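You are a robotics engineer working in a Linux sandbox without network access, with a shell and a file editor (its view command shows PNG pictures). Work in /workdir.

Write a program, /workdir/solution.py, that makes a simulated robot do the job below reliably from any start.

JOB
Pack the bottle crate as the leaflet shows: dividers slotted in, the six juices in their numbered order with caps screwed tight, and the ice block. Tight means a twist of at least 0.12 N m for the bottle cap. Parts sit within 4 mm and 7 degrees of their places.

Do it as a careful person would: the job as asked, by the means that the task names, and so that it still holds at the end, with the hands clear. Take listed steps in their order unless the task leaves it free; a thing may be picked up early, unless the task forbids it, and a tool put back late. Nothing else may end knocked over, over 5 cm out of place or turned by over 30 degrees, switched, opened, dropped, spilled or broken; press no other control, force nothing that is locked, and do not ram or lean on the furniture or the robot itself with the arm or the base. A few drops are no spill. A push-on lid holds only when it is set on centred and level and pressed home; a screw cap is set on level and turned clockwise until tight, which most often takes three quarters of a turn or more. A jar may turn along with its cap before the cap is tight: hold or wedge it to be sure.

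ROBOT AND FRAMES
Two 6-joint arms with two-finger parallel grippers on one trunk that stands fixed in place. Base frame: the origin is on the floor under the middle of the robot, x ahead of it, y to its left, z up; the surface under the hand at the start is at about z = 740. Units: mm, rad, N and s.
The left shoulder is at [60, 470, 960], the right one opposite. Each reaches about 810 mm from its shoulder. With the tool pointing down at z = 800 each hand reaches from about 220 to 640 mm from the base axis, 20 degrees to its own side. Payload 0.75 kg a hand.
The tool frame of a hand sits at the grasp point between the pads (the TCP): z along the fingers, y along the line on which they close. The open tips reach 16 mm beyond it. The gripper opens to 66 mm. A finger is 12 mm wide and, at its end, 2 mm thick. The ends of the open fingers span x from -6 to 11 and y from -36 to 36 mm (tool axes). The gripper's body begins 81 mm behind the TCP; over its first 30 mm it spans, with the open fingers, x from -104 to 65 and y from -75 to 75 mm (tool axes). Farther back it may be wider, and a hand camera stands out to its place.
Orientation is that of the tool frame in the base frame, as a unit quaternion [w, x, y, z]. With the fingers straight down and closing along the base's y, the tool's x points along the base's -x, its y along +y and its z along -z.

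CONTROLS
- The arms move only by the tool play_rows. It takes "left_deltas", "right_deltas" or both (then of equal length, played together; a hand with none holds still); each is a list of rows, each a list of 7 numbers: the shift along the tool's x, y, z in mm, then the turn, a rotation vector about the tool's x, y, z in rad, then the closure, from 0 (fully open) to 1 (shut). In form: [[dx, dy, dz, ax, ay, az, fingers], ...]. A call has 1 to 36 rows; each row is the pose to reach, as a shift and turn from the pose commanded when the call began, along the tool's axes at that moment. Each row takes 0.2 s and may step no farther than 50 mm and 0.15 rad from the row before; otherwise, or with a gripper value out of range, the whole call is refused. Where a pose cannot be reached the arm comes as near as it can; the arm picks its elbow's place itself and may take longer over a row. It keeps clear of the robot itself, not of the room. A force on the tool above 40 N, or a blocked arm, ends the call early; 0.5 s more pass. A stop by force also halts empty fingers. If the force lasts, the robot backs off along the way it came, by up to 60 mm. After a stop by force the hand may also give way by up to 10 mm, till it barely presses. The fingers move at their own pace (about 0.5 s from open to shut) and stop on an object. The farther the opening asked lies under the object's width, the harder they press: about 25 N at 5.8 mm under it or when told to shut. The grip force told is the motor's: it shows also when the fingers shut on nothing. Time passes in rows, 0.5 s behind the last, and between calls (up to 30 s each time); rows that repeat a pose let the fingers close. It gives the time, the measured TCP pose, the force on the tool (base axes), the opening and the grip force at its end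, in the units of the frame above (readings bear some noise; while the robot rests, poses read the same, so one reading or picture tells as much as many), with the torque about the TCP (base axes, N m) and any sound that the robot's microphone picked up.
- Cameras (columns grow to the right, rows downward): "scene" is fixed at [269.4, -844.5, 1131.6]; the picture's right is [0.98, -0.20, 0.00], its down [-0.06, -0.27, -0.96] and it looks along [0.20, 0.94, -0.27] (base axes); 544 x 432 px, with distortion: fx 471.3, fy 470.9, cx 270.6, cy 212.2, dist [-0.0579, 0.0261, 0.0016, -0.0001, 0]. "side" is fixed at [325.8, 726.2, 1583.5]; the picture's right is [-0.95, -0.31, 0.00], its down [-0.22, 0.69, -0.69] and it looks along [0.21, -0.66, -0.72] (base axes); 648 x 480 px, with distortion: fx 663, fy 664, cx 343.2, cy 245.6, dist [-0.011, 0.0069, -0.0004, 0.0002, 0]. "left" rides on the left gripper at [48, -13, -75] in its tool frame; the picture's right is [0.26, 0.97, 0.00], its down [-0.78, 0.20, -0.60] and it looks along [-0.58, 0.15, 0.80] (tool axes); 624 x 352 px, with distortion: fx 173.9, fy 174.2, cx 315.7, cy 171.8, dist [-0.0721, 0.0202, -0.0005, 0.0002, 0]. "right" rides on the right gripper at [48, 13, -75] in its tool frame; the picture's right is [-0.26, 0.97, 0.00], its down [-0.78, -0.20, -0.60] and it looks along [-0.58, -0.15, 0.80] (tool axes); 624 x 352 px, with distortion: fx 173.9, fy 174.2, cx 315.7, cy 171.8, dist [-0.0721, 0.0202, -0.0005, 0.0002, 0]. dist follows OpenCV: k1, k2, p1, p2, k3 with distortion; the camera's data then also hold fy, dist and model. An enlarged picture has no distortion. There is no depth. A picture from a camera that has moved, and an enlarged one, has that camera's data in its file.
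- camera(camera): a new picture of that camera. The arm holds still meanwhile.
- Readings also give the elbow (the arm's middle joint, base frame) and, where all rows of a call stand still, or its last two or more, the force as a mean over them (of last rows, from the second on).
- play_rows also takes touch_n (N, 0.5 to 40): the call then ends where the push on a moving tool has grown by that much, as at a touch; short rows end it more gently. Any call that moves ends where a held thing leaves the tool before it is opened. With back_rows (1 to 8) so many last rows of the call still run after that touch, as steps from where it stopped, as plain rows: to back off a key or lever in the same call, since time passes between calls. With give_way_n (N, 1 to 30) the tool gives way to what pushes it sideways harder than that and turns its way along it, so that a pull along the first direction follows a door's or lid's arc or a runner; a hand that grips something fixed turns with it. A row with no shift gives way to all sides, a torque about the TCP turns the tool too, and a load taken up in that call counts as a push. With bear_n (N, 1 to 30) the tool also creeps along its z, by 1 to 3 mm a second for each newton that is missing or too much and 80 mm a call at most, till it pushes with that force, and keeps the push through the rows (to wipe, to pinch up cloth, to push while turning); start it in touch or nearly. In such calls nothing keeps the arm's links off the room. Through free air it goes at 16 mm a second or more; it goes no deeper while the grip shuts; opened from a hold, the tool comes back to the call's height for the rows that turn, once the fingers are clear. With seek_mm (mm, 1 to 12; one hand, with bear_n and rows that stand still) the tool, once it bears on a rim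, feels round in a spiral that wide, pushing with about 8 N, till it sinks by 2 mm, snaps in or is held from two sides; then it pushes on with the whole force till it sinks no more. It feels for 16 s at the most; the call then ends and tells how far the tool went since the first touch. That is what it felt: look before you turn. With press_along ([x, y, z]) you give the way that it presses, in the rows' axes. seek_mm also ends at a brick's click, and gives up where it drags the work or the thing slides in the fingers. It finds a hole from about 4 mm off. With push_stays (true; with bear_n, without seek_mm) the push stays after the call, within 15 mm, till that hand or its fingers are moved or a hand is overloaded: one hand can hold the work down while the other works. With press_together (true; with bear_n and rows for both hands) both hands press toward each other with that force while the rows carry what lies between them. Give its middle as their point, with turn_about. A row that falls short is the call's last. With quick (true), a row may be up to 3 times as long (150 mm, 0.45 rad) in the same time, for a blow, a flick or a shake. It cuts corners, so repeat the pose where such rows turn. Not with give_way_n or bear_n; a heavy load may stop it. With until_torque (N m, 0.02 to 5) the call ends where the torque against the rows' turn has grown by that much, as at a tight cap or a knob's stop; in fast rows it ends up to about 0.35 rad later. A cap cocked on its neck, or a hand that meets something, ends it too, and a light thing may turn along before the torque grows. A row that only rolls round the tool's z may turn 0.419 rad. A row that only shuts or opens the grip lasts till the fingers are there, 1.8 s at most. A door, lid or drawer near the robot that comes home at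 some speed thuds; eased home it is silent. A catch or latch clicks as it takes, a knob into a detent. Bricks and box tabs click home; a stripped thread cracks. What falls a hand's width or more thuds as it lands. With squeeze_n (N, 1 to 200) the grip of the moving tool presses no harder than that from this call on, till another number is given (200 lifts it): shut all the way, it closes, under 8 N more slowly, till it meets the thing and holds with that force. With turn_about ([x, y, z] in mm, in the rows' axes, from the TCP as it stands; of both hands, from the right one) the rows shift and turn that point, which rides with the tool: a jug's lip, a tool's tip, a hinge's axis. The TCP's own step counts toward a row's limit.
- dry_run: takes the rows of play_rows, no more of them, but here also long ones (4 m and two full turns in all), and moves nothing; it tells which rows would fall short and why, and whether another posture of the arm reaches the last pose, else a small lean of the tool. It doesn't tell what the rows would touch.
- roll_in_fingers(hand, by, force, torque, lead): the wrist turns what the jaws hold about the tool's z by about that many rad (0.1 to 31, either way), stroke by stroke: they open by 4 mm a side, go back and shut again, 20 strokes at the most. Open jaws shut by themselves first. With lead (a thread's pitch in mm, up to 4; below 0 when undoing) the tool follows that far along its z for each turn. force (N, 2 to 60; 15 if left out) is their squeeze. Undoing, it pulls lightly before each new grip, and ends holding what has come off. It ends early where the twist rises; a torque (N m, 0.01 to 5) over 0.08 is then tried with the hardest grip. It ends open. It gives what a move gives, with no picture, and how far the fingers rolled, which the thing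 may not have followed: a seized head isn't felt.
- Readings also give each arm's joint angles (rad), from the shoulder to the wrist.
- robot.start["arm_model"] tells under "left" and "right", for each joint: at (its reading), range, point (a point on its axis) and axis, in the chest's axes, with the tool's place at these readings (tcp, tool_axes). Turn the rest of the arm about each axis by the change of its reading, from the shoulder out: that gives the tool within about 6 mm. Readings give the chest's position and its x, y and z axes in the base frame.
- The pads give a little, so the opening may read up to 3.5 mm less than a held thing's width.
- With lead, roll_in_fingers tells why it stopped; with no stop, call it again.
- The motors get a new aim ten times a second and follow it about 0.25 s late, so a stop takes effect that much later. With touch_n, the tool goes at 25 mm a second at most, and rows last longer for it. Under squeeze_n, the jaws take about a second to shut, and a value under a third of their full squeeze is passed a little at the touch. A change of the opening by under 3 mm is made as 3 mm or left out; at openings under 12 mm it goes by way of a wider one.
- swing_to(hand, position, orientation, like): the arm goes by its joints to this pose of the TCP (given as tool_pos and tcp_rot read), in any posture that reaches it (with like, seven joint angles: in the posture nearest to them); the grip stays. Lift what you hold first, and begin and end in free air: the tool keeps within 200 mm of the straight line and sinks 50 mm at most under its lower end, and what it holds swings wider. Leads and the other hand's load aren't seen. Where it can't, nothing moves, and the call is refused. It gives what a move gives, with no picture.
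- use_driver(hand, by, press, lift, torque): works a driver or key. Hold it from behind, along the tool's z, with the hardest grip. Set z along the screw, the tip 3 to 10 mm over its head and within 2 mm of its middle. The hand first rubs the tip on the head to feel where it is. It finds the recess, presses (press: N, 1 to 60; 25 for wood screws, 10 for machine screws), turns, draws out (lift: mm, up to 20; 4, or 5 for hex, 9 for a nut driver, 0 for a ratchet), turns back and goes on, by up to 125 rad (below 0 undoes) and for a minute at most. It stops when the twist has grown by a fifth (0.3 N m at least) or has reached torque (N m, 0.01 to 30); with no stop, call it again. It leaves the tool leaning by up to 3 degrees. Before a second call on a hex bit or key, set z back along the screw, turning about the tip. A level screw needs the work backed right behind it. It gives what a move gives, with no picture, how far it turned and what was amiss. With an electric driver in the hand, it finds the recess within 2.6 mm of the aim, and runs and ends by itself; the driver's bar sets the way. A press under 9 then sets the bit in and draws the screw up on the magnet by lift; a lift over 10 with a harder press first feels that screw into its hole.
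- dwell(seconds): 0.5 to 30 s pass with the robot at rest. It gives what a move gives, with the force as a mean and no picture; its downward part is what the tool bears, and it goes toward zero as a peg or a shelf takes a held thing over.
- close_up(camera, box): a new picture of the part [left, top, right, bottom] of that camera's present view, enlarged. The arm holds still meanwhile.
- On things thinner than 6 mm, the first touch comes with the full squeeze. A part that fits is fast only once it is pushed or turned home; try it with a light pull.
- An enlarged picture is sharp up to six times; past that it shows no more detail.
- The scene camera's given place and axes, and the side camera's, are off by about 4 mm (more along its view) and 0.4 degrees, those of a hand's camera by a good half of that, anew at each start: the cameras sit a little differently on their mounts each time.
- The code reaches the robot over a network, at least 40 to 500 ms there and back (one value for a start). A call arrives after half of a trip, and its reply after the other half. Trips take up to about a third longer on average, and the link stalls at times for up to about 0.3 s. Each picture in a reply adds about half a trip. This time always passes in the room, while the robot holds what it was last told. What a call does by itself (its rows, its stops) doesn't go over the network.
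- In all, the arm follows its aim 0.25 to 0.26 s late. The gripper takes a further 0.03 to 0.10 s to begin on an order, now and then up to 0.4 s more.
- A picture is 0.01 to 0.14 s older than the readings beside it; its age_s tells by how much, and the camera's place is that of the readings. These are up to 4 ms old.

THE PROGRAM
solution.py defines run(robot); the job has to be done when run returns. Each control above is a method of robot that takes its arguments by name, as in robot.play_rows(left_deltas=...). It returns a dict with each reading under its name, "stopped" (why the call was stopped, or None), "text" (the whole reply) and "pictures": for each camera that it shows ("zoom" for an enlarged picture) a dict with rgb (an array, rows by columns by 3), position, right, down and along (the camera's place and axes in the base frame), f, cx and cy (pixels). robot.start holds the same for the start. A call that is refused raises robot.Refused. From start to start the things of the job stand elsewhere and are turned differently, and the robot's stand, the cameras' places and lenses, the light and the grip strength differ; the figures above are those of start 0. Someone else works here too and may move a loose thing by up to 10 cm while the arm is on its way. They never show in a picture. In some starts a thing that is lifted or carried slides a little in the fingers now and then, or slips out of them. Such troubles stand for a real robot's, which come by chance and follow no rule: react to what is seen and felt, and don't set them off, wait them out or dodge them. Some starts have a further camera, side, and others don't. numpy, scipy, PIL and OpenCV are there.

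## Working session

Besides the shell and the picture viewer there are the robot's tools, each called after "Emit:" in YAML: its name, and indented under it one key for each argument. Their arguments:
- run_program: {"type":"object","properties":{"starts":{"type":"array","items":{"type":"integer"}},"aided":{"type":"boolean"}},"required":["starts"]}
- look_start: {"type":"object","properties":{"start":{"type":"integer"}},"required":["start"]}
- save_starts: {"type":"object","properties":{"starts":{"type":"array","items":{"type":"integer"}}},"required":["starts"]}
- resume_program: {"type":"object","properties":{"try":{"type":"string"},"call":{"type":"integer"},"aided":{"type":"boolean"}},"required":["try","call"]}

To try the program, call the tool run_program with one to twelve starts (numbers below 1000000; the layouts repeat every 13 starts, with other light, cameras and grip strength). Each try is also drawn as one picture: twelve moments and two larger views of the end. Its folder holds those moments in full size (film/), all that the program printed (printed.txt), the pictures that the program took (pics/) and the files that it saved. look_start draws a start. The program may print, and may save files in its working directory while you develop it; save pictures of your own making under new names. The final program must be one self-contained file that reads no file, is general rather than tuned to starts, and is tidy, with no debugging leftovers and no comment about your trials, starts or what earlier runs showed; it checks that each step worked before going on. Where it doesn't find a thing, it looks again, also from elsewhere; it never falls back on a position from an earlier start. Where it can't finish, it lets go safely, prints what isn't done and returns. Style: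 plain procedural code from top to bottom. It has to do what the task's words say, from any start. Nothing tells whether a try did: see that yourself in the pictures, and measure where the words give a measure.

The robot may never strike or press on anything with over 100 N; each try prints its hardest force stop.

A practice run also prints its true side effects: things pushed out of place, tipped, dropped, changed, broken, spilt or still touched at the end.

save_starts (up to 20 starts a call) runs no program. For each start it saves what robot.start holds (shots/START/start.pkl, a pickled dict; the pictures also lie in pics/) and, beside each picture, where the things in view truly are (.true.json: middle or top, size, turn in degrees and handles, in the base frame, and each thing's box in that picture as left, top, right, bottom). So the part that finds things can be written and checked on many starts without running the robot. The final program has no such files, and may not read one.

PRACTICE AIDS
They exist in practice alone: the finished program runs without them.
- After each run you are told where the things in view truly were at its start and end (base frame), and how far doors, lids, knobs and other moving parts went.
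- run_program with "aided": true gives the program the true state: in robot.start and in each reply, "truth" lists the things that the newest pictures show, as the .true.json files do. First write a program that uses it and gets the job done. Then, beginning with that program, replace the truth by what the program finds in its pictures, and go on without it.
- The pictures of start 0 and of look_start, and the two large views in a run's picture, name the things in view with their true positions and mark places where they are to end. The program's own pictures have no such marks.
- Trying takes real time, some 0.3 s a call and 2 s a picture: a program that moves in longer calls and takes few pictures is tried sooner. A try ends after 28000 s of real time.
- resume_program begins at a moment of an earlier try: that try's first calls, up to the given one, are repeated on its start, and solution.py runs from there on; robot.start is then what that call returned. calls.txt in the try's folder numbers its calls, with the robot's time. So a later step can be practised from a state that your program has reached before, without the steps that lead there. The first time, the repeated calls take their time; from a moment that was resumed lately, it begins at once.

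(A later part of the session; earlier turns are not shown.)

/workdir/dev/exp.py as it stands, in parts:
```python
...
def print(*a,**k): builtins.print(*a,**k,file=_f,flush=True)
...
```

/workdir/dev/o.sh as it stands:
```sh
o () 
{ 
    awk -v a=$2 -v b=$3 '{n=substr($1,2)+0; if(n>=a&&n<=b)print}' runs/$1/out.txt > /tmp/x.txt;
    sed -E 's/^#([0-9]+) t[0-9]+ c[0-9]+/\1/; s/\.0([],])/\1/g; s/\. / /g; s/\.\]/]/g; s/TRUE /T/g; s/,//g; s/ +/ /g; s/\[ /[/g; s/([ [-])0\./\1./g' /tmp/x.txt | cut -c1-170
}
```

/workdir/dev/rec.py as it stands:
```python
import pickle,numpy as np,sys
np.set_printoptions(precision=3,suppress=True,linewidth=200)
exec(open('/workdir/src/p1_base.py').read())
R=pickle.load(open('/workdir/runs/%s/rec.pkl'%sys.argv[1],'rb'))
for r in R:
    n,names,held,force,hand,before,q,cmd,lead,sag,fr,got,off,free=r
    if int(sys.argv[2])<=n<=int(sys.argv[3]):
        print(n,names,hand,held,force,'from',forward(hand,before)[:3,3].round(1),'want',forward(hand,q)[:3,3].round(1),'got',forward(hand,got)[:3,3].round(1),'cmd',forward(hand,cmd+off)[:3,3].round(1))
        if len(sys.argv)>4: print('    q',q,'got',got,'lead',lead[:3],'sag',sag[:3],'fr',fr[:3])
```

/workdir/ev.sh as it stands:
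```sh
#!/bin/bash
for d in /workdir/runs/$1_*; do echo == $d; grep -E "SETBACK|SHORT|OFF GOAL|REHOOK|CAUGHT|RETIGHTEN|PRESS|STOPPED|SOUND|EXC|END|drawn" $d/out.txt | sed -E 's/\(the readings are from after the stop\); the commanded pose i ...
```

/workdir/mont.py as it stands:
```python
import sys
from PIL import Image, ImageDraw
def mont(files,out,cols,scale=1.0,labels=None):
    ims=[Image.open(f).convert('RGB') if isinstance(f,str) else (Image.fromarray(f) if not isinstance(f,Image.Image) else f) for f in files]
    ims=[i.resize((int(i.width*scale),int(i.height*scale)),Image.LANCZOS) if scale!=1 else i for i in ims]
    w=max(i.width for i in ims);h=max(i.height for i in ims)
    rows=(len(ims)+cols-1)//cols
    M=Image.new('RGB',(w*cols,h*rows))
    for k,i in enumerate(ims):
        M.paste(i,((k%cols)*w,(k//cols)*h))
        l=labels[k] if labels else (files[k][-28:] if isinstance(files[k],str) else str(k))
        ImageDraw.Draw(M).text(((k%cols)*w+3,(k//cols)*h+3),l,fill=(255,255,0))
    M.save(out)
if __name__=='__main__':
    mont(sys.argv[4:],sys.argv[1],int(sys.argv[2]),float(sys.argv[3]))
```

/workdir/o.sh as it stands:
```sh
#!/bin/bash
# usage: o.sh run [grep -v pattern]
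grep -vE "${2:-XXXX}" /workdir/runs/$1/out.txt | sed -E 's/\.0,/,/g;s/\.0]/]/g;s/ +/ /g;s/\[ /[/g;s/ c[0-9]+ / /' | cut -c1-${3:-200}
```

```bash
cd /workdir; ./ev.sh 045
```

```text
== /workdir/runs/045_start47
#196 t364 c84 STOPPED play_rows stopped in row 4 (left hand): the held thing left the tool; the commanded pose is now the measured one
#196 t367 c84 SETBACK Trouble('the bottle 1 was held up: stopped in row 4 (left hand): the held thing left the tool; the commanded pose is now the measured one') ['pack2374', 'take_for_crate2368', 'pick1725', 'carry1731']
#313 t549 c130 drawn [-0.1 -0.8 13.9] [3.8, 12.4, -2.4]
#363 t633 c154 drawn [-1.2  0.5 16.2] [11.7, -6.2, -2.2]
#419 t728 c188 STOPPED play_rows stopped in row 1 (left hand): the held thing left the tool; the commanded pose is now the measured one
#471 t806 c211 drawn [-0.7  1.2 11.9] [12.8, -4.3, -3.1]
#531 t917 c242 REHOOK
#559 t956 c258 REHOOK
#577 t982 c267 REHOOK
#578 t988 c267 SETBACK Trouble('the cap did not go on the bottle 3') ['cap_next_bottle2404', 'set_cap_on2298']
#700 t1209 c308 REHOOK
#731 t1253 c326 REHOOK
#749 t1281 c336 REHOOK
#750 t1288 c336 SETBACK Trouble('the cap did not go on the bottle 6') ['cap_next_bottle2404', 'set_cap_on2298']
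#1114 t1880 c413 CAUGHT 0.00
#1151 t1934 c426 END
== /workdir/runs/045_start48
#337 t573 c126 drawn [ 0.4 -1.  15.6] [12.5, -0.1, -2.7]
#453 t752 c184 STOPPED play_rows stopped in row 1 (left hand): the held thing left the tool; the commanded pose is now the measured one
#580 t957 c229 REHOOK
#676 t1088 c249 REHOOK
#902 t1446 c296 drawn [-0.3 -0.2 12.4] [13.3, -3.3, -4.1]
#918 t1476 c298 drawn [ 0.  -0.9 13.1] [9.6, 8.8, -4.0]
#955 t1546 c309 END
== /workdir/runs/045_start49
#827 t1295 c269 drawn [-1.1  0.1 14. ] [10.4, -2.9, -4.8]
#867 t1370 c284 END
== /workdir/runs/045_start50
#235 t434 c102 drawn [-1.7  0.8 11.3] [6.0, -3.2, -6.1]
#469 t785 c185 RETIGHTEN True None
#846 t1366 c279 CAUGHT 0.00
#866 t1388 c287 CAUGHT 0.00
#886 t1413 c298 CAUGHT 0.00
#908 t1441 c308 CAUGHT 0.00
#917 t1451 c311 CAUGHT 0.00
#937 t1472 c318 CAUGHT 0.00
#957 t1495 c326 CAUGHT 0.00
#976 t1518 c336 CAUGHT 0.00
#998 t1542 c345 CAUGHT 0.00
#999 t1543 c345 SETBACK Trouble('the ice does not go in') ['pack2374', 'put_in_crate2163', 'enter2111']
#1038 t1615 c363 CAUGHT 0.00
#1064 t1660 c371 END
```

```bash
cd /workdir; . dev/o.sh; o 045_start47 512 600 | grep -v "refind\|stage"; o 045_start47 686 750 | grep -v "refind\|stage"| cut -c1-150
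```

```text
516 held cap 6 [.76 .74] 2 in hand [-0 -.3 .4] [0 -0 0] T[272 -76 907] y37.0 t1 err [-.3 2.8 1.2] 71.5 T[269 -78 810] y-94.0 t0 err [.5 3 1.6] -.6
516 line up [-1.4 5 10.7] [-.9 .9 0 ]
521 held cap 6 [.82 .76] 2 in hand [.2 .2 -.1] [-0 -0 -0] T[266 -79 898] y37.0 t2 err [.4 3 1.2] 71.5 T[269 -78 810] y-94.0 t0 err [.4 3 .9] -3.2
521 line up [-.4 -.6 2.7] [-.4 -.1 0 ]
529 hooked [2 4.1 11 ] [-1.8 -4.8 9.9]
531 held cap 6 [.75 .76] 2 in hand [-.3 -.3 -.2] [-0 -0 0] T[270 -75 882] y37.0 t1 err [-.5 4 .5] 71.8 T[269 -78 810] y-94.0 t0 err [-.6 3.2 1.3] .2
531 sits [-3.8 2.3 7.8] 3.37
531 REHOOK
534 held cap 6 [.75 .8] 2 in hand [-.1 .1 0 ] [-0 -0 0] T[270 -77 902] y37.0 t3 err [-.1 2.7 1.2] 72.1 T[269 -78 810] y-94.0 t0 err [.7 3.9 1.5] -6.7
534 line up [-.9 2.9 5.8] [-1.5 .3 -0 ]
539 held cap 6 [.79 .78] 2 in hand [.1 -.1 .1] [-0 -0 0] T[266 -81 895] y37.0 t2 err [-.1 3.9 .7] 72.5 T[269 -78 810] y-94.0 t0 err [-.1 3.6 1.1] -4.9
539 line up [-0 -1.9 -.4] [.3 -.2 -0 ]
544 held cap 6 [.86 .74] 2 in hand [1.1 .2 -.5] [.2 -4.2 -.1] T[268 -78 900] y38.0 t1 err [.1 3.1 .7] 71.8 T[269 -78 810] y-94.0 t0 err [.2 3.5 1.1] -3.7
544 line up [-.8 .7 4 ] [-3.6 -.4 0 ]
549 held cap 6 [.89 .77] 2 in hand [-.1 0 .2] [0 -0 -0] T[268 -78 898] y38.0 t3 err [.2 3.4 1.6] 71.9 T[269 -78 810] y-94.0 t0 err [-.8 3.9 1.4] 5.0
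549 line up [-.4 -.6 2.5] [2 .1 -0 ]
557 hooked [1.1 3.8 11.4] [-2.5 -5.2 9.2]
559 held cap 6 [.8 .8] 2 in hand [.1 0 -.2] [0 -0 0] T[270 -74 882] y38.0 t2 err [.3 3.8 1.3] 72.2 T[269 -78 810] y-94.0 t0 err [.7 4.5 1.1] -2.9
559 sits [-3.2 1 9 ] 1.40
559 REHOOK
562 held cap 6 [.87 .78] 2 in hand [-.1 .1 .2] [0 -0 0] T[269 -76 901] y38.0 t1 err [.2 3.8 .5] 72.4 T[269 -78 810] y-94.0 t0 err [.7 3.7 1.1] -.9
562 line up [-1.6 1.8 4.6] [-1 1.2 0 ]
567 held cap 6 [.88 .78] 2 in hand [.1 0 -.2] [0 -0 -0] T[266 -79 895] y38.0 t2 err [.5 3.7 1.8] 72.4 T[269 -78 810] y-94.0 t0 err [-.8 3.9 1.2] 4.1
567 line up [-1.2 -1.3 .3] [.7 -1.5 -0 ]
575 hooked [.7 4.4 11.8] [-4 -6.1 11]
577 held cap 6 [.77 .77] 2 in hand [-.1 -.1 .1] [0 -0 0] T[270 -74 882] y38.0 t1 err [-.6 3.7 1.2] 72.8 T[270 -78 810] y-94.0 t0 err [-.4 4.6 1.5] -2.2
577 sits [-3.5 .6 8.4] 1.85
577 REHOOK
578 SETBACK Trouble('the cap did not go on the bottle 3') ['cap_next_bottle2404' 'set_cap_on2298']
578 CHECKPOINT setback
583 set down cap 6 <277.6 -183.5 741.4 y0.1 t0.5> [-.6 -1.5 1.8]
690 held cap 4 [.68 .76] 2 in hand [-.4 -.2 .3] [0 -0 -0] T[270 -79 869] y172.0 t0 err [55.5 -0 28.9] -8.6 T[324 -84 810] y86.0 t0 err [-.2 3.9 1.7] .
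690 line up [-.7 -1.9 .5] [.5 -.1 0 ]
698 hooked [2.1 2.8 10.8] [-2.5 -4.9 8.6]
700 held cap 4 [.81 .72] 2 in hand [-.2 .1 -0 ] [-0 -0 0] T[270 -79 869] y172.0 t0 err [56.1 1.1 13.4] -8.6 T[324 -84 810] y87.0 t0 err [.9 4.8 1.8] -
700 sits [-.5 -2.2 7.7] 1.44
700 REHOOK
703 held cap 4 [.73 .69] 2 in hand [-.1 -.1 .2] [-0 -0 0] T[270 -79 869] y172.0 t0 err [55.5 .1 32.9] -8.6 T[324 -84 810] y87.0 t0 err [.9 4.5 2 ] -6.
703 line up [0 -1.3 3.4] [-.1 .5 0 ]
708 held cap 4 [.79 .72] 2 in hand [.1 -0 -.1] [-0 -0 0] T[270 -79 869] y172.0 t0 err [54 -.4 31.2] -8.7 T[324 -84 810] y87.0 t0 err [-.1 3.7 1.9] -.8
708 line up [1.4 -2.4 2.8] [-.2 .2 -0 ]
713 held cap 4 [.6 .71] 2 in hand [1.8 .2 -1.4] [0 -0 0] T[270 -79 869] y172.0 t0 err [57.4 -3.3 29.7] -8.9 T[324 -84 810] y87.0 t0 err [.4 4.2 1.9] -
713 line up [-2.8 .9 1.7] [-.5 -.3 -0 ]
718 held cap 4 [.59 .71] 2 in hand [-.4 .1 .1] [0 -0 0] T[270 -79 869] y172.0 t0 err [54.3 -2.6 27.1] -8.9 T[324 -84 810] y87.0 t0 err [.9 4.5 2.2] -6
718 line up [.5 1.7 -1.8] [.2 -0 -0 ]
729 hooked [1.3 4.2 11.1] [-2.7 -4.6 9.8]
731 held cap 4 [.84 .67] 2 in hand [-1.3 -.4 1.2] [-0 -0 0] T[270 -79 869] y172.0 t0 err [55.7 3.2 13.5] -8.5 T[324 -84 810] y87.0 t0 err [1.2 4.9 1.7
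731 sits [.8 -3.6 7.5] 1.38
731 REHOOK
734 held cap 4 [.71 .72] 2 in hand [.1 .1 -.1] [-0 -0 -0] T[270 -79 869] y172.0 t0 err [53.8 2.5 33.9] -8.2 T[324 -84 810] y87.0 t0 err [1 4.8 2.2] -6
734 line up [1.9 -3.4 4.8] [.1 .2 0 ]
739 held cap 4 [.72 .69] 2 in hand [-.3 0 .2] [-0 -0 -0] T[270 -79 869] y172.0 t0 err [55.4 1.6 30.1] -8.5 T[324 -84 810] y87.0 t0 err [1.3 5.1 2 ] -6
739 line up [.7 -1.4 1.6] [-.2 .2 -0 ]
747 hooked [1.5 2.9 9.8] [-4.3 -6 7.4]
749 held cap 4 [.57 .71] 2 in hand [2.2 .3 -2.1] [0 -0 -0] T[270 -79 869] y172.0 t0 err [59.2 3.3 15.2] -8.1 T[324 -83 810] y87.0 t0 err [.3 3.2 1.8] 
749 sits [-2.7 -5.8 9.1] 1.47
749 REHOOK
750 SETBACK Trouble('the cap did not go on the bottle 6') ['cap_next_bottle2404' 'set_cap_on2298']
750 CHECKPOINT setback
```

```bash
cd /workdir; . dev/o.sh; o 045_start50 820 890 | cut -c1-150;  o 045_start50 1018 1064 | cut -c1-150; o 045_start47 414 421; o 045_start48 449 455
```

```text
821 held ice [.96] 2 in hand [-.3 -.1 -2.6] [-.1 1.2 0 ] T[342 36 934] y165.0 t4 err [1.1 4.2 -3.7] -.3
821 line up [-.1 -3.8 -.6] [.6 1.1 -.4]
824 held ice [.94] 2 in hand [0 -0 -.2] [0 -.3 -0 ] T[343 42 935] y166.0 t4 err [1.6 3.7 -2.6] -.7
824 line up [-0 .4 1 ] [-0 -.2 .2]
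825 lowered 74.00 [-.6 1 -2.5] [.6 -.1 -.3]
827 held ice [.92] 2 in hand [.2 0 2.6] [.1 -1.1 0 ] T[342 42 857] y165.0 t4 err [2 4 -5] .1
827 line up [.3 -2.2 -4.9] [0 -.9 .1]
832 held ice [.82] 2 in hand [.1 0 .5] [0 -.4 -0 ] T[343 45 861] y165.0 t5 err [2.3 4.2 -5.6] .1
832 line up [.3 -3.2 -2.5] [0 -.4 -0 ]
837 held ice [.72] 2 in hand [-2 -.6 -2.5] [-.1 -.7 -0 ] T[346 48 865] y165.0 t5 err [4.5 2.3 -4.1] .1
837 line up [4.3 -3 1.3] [.5 -.5 0 ]
842 held ice [.74] 2 in hand [0 -.1 -.2] [-0 0 -0] T[344 51 866] y166.0 t6 err [3.8 2.6 -4.2] -.7
842 line up [.6 -2.7 3.4] [-.3 -.1 -.1]
846 lowered 53.00 [.8 -3.2 8.8] [-1.1 1.9 13.2]
846 CAUGHT .00
849 held ice [.82] 2 in hand [2.2 -1.4 -4.1] [.3 1.2 0 ] T[347 50 868] y165.0 t1 err [-.5 1.2 .3] .3
849 line up [-.5 -8.1 9.7] [-1.1 .6 .1]
852 held ice [.85] 2 in hand [-.1 -.1 -.5] [-0 -.2 0 ] T[349 58 857] y165.0 t1 err [-.4 .8 1.3] .1
852 line up [.8 3.2 2.4] [0 -.2 -0 ]
857 held ice [.89] 2 in hand [-0 .1 .2] [0 -.4 -0 ] T[348 55 855] y165.0 t1 err [-.1 .2 1 ] .1
857 line up [.2 -2.7 -3.5] [.5 -.6 .1]
861 refind crate left <325.9 -27.4 741.4 y74.9 t0.3> .62 86 moved [-.8 -1.7 1.4] T[325 -38 773] y75.0 t0 err [.8 10.8 1.4] -.1
862 held ice [.88] 2 in hand [0 -0 .1] [-0 .1 0 ] T[352 56 861] y165.0 t0 err [-.6 1 .2] -.0
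862 line up [3.3 2 1.8] [-.3 -.1 -0 ]
866 lowered 53.00 [1.3 -2.9 11.8] [-2.1 1.3 19.4]
866 CAUGHT .00
869 held ice [.8] 2 in hand [-0 -.3 -.2] [-.1 .6 0 ] T[350 52 866] y165.0 t1 err [-.7 .1 .2] -.2
869 line up [2.6 -2.3 7.4] [-.6 -.1 -.3]
873 held ice [.86] 2 in hand [0 -0 -.1] [-0 .1 0 ] T[348 55 857] y165.0 t2 err [-.4 .1 1.1] .2
873 line up [-.3 -2.1 -.5] [.2 -.1 .1]
876 refind crate left <325.8 -27.6 739.2 y74.9 t0.2> .67 90 moved [-.6 -1.6 -.8] T[325 -38 773] y75.0 t0 err [.8 10.5 -.8] -.1
877 held ice [.84] 2 in hand [0 0 .1] [.1 -.1 -0 ] T[350 58 858] y165.0 t1 err [-1.2 -.5 0 ] -.1
877 line up [.2 1.7 0 ] [-0 -.1 -.3]
882 held ice [.84] 2 in hand [-0 0 -.1] [-.1 .1 -0 ] T[349 55 857] y165.0 t1 err [-1.2 -.4 .3] .2
882 line up [-.1 -1.8 -1.2] [.1 .1 .2]
886 lowered 53.00 [2.5 -1.7 12.5] [-1.5 2.5 20.2]
886 CAUGHT .00
889 held ice [.81] 2 in hand [-.1 .1 .2] [.1 1.2 -0 ] T[353 54 865] y165.0 t1 err [-1.4 -.5 .2] .2
889 line up [3.9 -2.7 6.1] [-1.2 .2 .1]
1024 find near crate <323.5 -37.2 740.0 y74.9 t0.0> [(0.68 1115) (0.95 1113) (0.92 1112) (0.91 1111)] T[325 -39 773] y75.0 t0 err [-1.5 1.8 -0 ] -.1
1024 find near rack <612.5 -317.2 740.0 y-98.2 t0.0> [(0.81 1164) (0.87 1164) (0.87 1164) (0.87 1164)] 
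1024 found [('crate' [324 -37] 0) ('rack' [613 -317] np.float64(0.68)) ('ice' [368 144] np.float64(0.71))]
1024 CHECKPOINT recovered
1024 plan ice left lean .00 cost 1.01 drop 27.00 <345.7 44.9 746.0 y-15.1 t0.0> [] draw [0 0 0]
1026 refind ice left <368.2 146.2 733.7 y20.5 t0.6> 1.00 174 moved [-.1 1.9 -6.3] T[368 144 784] y-159.0 t0 err [.1 1.8 -6.3] -.5
1028 at grip ice [.2 -.3 .4] [.3 -.1 .1]
1029 shut ice 21.40 25.90
1034 held ice [.98] 2 in hand [.6 1.4 -4.8] [.3 -1 .2] T[345 44 937] y165.0 t1 err [.2 1.9 -1.8] -.0
1034 line up [.5 1 3.8] [-.4 -.8 0 ]
1035 lowered 74.00 [-.8 .6 -1.8] [-.2 -.6 -.2]
1037 held ice [.9] 2 in hand [-.1 -.2 -1.5] [-.1 -.5 -0 ] T[344 43 857] y165.0 t2 err [.5 1.8 -.2] -.4
1037 line up [-.2 -0 -.3] [.3 -.4 -.3]
1038 lowered 53.00 [.4 -1.8 12.4] [-2.2 2.1 18.7]
1038 CAUGHT .00
1041 held ice [.9] 2 in hand [-1.8 -.5 -.2] [-0 1.5 -.1] T[346 40 865] y165.0 t2 err [.6 1.7 -1.3] -.2
1041 line up [2 -4.2 5.7] [-1.1 .3 0 ]
1046 held ice [.89] 2 in hand [.2 .1 .2] [0 -.3 0 ] T[344 44 857] y165.0 t1 err [.8 1.1 -.2] .1
1046 line up [.3 -1.2 .2] [-.1 -.2 0 ]
1047 lowered 53.00 [-.5 .4 -1.3] [.4 -.6 .2]
1048 refind crate left <323.1 -35.7 737.3 y74.3 t0.2> .66 93 moved [-.5 1.4 -2.7] T[325 -39 773] y75.0 t0 err [-1.9 3.4 -2.7] -.7
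1049 held ice [.87] 2 in hand [1.5 -.6 -1.8] [.4 .4 -0 ] T[344 45 834] y165.0 t1 err [-1.2 .7 1.9] -.1
1049 entered 3.88 [-2.4 -2.4 3.5] [-51.4 -2.7 3.8] [46.6 -2.1 3.2]
1050 lowered 45.67 [-.9 -.6 -2 ] [-.8 -.6 1.4]
1051 lowered 38.33 [-1.4 -.5 -1.4] [-.4 -1.6 .5]
1052 lowered 31.00 [-1.6 -.2 -1.2] [-1.2 .5 1.9]
1058 seated ice 2 [-3.4 2.2 .3] [1 .9 -.1] .94 184 [.5 .3 .6] T[345 45 790] y165.0 t0 err [-1.4 1.7 .9] -.4
1058 CHECKPOINT ice
1064 END
416 at grip bottle 5 [-.1 .4 .7] [-0 0 -0]
419 STOPPED play_rows stopped in row 1 (left hand): the held thing left the tool; the commanded pose is now the measured one
419 STOP None
420 shut bottle 5 26.90 29.90
450 at grip bottle 6 [.4 -.1 -0 ] [.2 -.1 -0 ]
453 STOPPED play_rows stopped in row 1 (left hand): the held thing left the tool; the commanded pose is now the measured one
453 STOP None
454 shut bottle 6 26.80 20.10
```

```bash
cd /workdir/runs/045_start50; python3 ../../mont.py /workdir/m.png 1 1.0 o*_827_fit* o*_842_fit* o*_882_fit*
```

```text
(no output)
```

View /workdir/m.png

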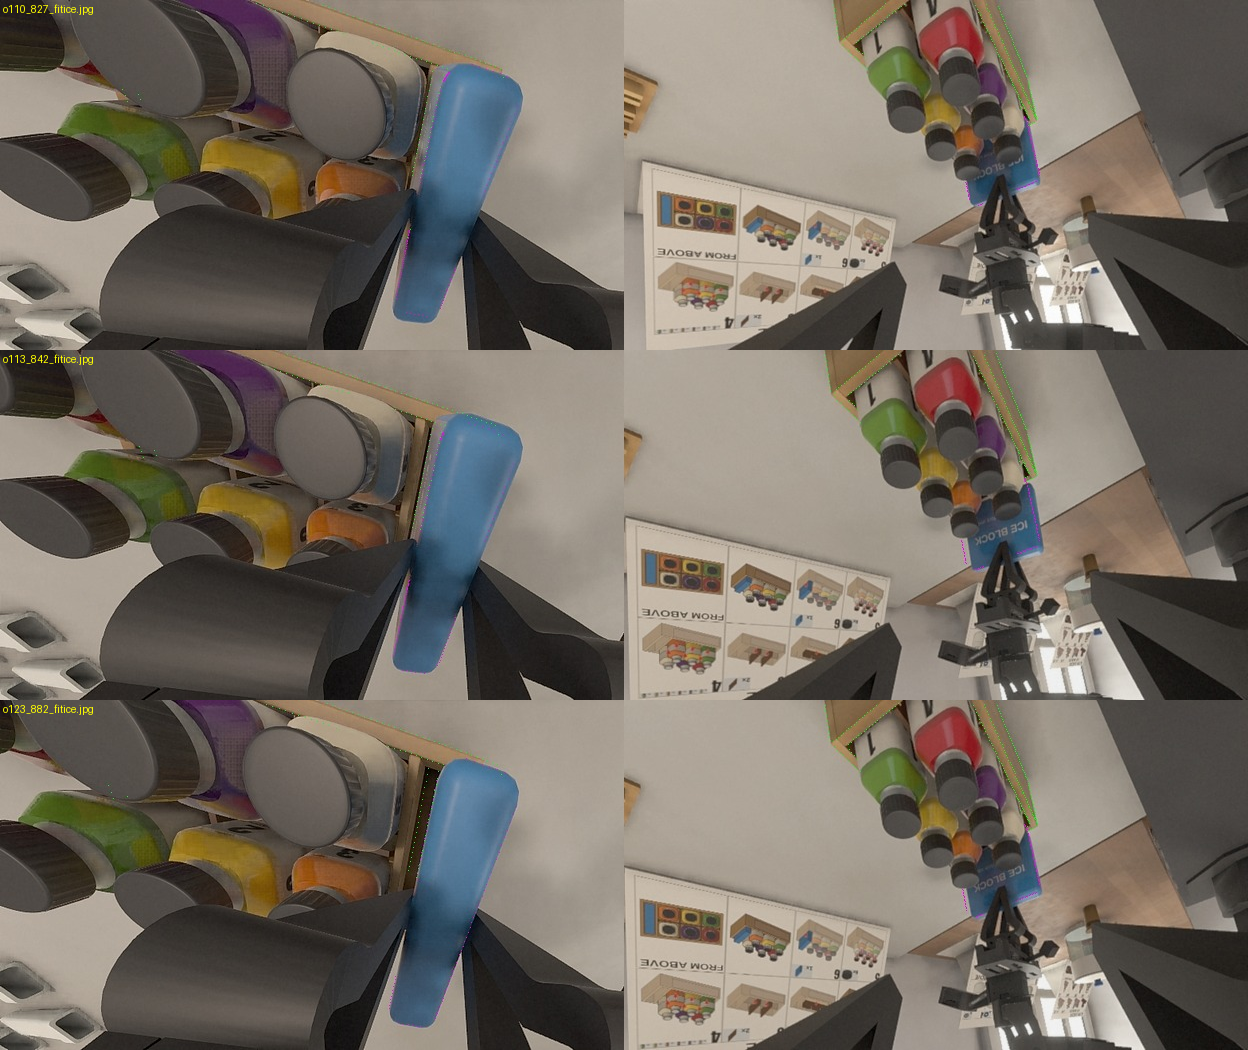

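```bash
cd /workdir; . dev/o.sh; for r in "521 531" "549 559" "690 700" "739 749"; do o 045_start47 $r | grep "stage\|sits"; echo; done; python3 dev/rec.py 045_start47 522 529 | cut -c1-200; python3 - <<'E'
import glob,re,numpy as np
for f in sorted(glob.glob('/workdir/runs/04[0135]_*/out.txt')):
    L=open(f).read().split('\n'); st=[]; out=[]
    for l in L:
        if ' stage ' in l: 
            v=re.findall(r'\[([^\]]*)\]',l); e=np.array(v[0].split(),float); low=np.array(v[1].split(),float); st.append((e@low,e[2]))
        if ' sits ' in l and len(st)>=5:
            z=float(re.findall(r'\[([^\]]*)\]',l)[0].split()[2]); s=st[-5:]; st=[]
            out.append('%s(z%.0f,%.0f,%.0f o%.0f,%.0f)'%('X' if z>4 else '',s[0][1],s[1][1],s[2][1],s[1][0],s[2][0]))
    print(f[14:25],' '.join(out))
E
```

```text
525 stage [1.1 .8 4 ] low [.6 -.8 0 ]
526 stage [.5 -.2 2.6] low [.6 -.8 0 ]
527 stage [1.4 1.1 5.2] low [.6 -.8 0 ]
528 stage [1.7 1.3 5.9] low [.6 -.8 0 ]
529 stage [2 4.1 11 ] low [.6 -.8 0 ]
531 sits [-3.8 2.3 7.8] 3.37

553 stage [1.1 1.1 3.1] low [.6 -.8 -0 ]
554 stage [1.6 1.5 3.5] low [.6 -.8 -0 ]
555 stage [1.9 .9 5.2] low [.6 -.8 -0 ]
556 stage [2.2 1.5 6.1] low [.6 -.8 -0 ]
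557 stage [1.1 3.8 11.4] low [.6 -.8 -0 ]
559 sits [-3.2 1 9 ] 1.40

694 stage [.6 .2 2.7] low [.5 -.9 -0 ]
695 stage [-.4 -.3 3.4] low [.5 -.9 -0 ]
696 stage [1.3 0 5.1] low [.5 -.9 -0 ]
697 stage [1.4 .6 6.1] low [.5 -.9 -0 ]
698 stage [2.1 2.8 10.8] low [.5 -.9 -0 ]
700 sits [-.5 -2.2 7.7] 1.44

743 stage [-.1 .6 2.6] low [.5 -.9 -0 ]
744 stage [-.7 1.5 3.6] low [.5 -.9 -0 ]
745 stage [.8 .4 4.5] low [.5 -.9 -0 ]
746 stage [.8 .2 5.4] low [.5 -.9 -0 ]
747 stage [1.5 2.9 9.8] low [.5 -.9 -0 ]
749 sits [-2.7 -5.8 9.1] 1.47

522 ['slide', 'carry', 'hook_over'] right cap 6 [3.6, 4.3, -0.4] from [265.  -76.1 910.2] want [271.8 -85.2 903. ] got [271.6 -84.6 907.9] cmd [273.2 -83.5 915.6]
523 ['slide', 'settle', 'hook_over'] right cap 6 [-0.4, -0.1, 1.7] from [271.6 -84.6 907.9] want [271.8 -85.2 903. ] got [271.6 -84.3 906.1] cmd [273.1 -84.7 903.8]
524 ['slide', 'settle', 'hook_over'] right cap 6 [-3.2, -3.7, -0.2] from [271.6 -84.3 906.1] want [271.8 -85.2 903. ] got [272.1 -86.4 902.3] cmd [273.9 -83.4 904. ]
525 ['slide', 'carry', 'hook_over'] right cap 6 [0.5, 0.0, 1.7] from [272.1 -86.4 902.3] want [271.8 -84.7 895. ] got [272.8 -83.9 899. ] cmd [272.1 -84.  896.1]
526 ['slide', 'carry', 'hook_over'] right cap 6 [0.1, -1.4, 1.5] from [272.8 -83.9 899. ] want [268.5 -79.7 893.5] got [268.9 -80.  896.1] cmd [268.  -78.5 894.5]
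527 ['slide', 'carry', 'hook_over'] right cap 6 [-2.6, -5.3, 0.6] from [268.9 -80.  896.1] want [266.8 -77.1 891.1] got [268.2 -76.  896.3] cmd [269.2 -73.4 896.5]
528 ['slide', 'carry', 'hook_over'] right cap 6 [-2.7, -4.6, 2.2] from [268.2 -76.  896.3] want [265.3 -74.7 888.3] got [266.9 -73.5 894.2] cmd [267.5 -70.8 893.8]
529 ['slide', 'carry', 'hook_over'] right cap 6 [-1.8, -4.8, 9.9] from [266.9 -73.5 894.2] want [266.4 -76.1 882.5] got [268.5 -72.1 893.4] cmd [268.6 -72.1 887.9]
040_start24 
040_start26 (z-0,2,1 o1,1) (z-0,0,-0 o1,1) (z-3,0,1 o3,2) (z-1,1,0 o2,2) (z-1,1,1 o2,2) (z0,1,1 o2,2)
040_start28 (z0,0,-0 o2,2) (z-0,0,-0 o1,2) (z-0,-1,-1 o2,2) (z-1,-1,-1 o2,3) (z-1,-1,-1 o1,2) (z-1,0,1 o3,3)
040_start32 (z-0,1,1 o-0,1) (z-0,1,1 o0,1) (z-2,-0,1 o1,1) (z-0,-0,0 o1,1) (z-1,2,1 o1,1) (z-1,-1,-1 o2,2)
041_start24 
041_start25 (z1,-1,-1 o-0,1) (z-0,0,-1 o2,-0) (z-0,-1,-2 o1,2) (z-1,-1,0 o0,0) (z-1,-2,-2 o1,1) (z-2,-1,-1 o1,2)
041_start27 (z-3,0,0 o2,1) (z-0,-0,0 o2,2) (z0,1,0 o1,2) (z-0,1,1 o1,2) (z-0,1,1 o1,2) (z0,1,3 o1,2)
041_start29 
043_start37 
043_start43 (z-1,0,-0 o2,2) (z2,-0,-0 o0,1) (z-1,1,2 o0,1) X(z-1,2,3 o1,2) (z-1,1,1 o2,2) (z0,2,1 o2,1) (z-2,2,3 o1,2)
043_start44 (z-0,1,0 o-2,-0) (z0,2,2 o1,1) (z-2,-0,0 o2,2) (z-0,1,2 o-1,-0) (z-0,2,1 o-2,0) (z0,1,2 o-1,1)
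043_start46 (z-1,-1,0 o1,2) (z-0,-0,-0 o3,2) (z-1,-1,-0 o2,1) (z-1,0,1 o1,2) (z0,1,0 o1,2) (z0,1,1 o-0,1)
045_start47 X(z4,3,5 o0,-0) X(z3,4,5 o-0,0) X(z3,5,6 o-1,0) (z3,3,5 o-0,0) X(z3,3,5 o0,1) X(z1,4,5 o-0,0) X(z3,4,4 o-2,0) (z1,3,3 o1,0) (z1,1,1 o-1,1) (z1,2,1 o-0,2) (z0,-0,-0 o1,0) (z-1,1,1 o-2,0)
045_start48 (z-1,-0,-0 o2,2) X(z1,1,3 o1,2) (z1,2,3 o1,3) X(z-0,1,3 o1,3) (z1,2,4 o3,3) (z-1,0,0 o2,2) (z1,2,0 o3,2) (z0,0,1 o2,1)
045_start49 (z-1,1,0 o1,2) (z0,1,1 o1,1) (z-0,-0,1 o1,2) (z0,-0,0 o2,2) (z-1,0,0 o2,2) (z0,1,-0 o0,1)
045_start50 (z-0,-1,0 o2,2) (z-0,-0,-0 o2,2) (z0,0,0 o-0,1) (z-2,-0,-0 o2,1) (z-0,0,0 o0,1) (z0,1,-1 o1,2)
```

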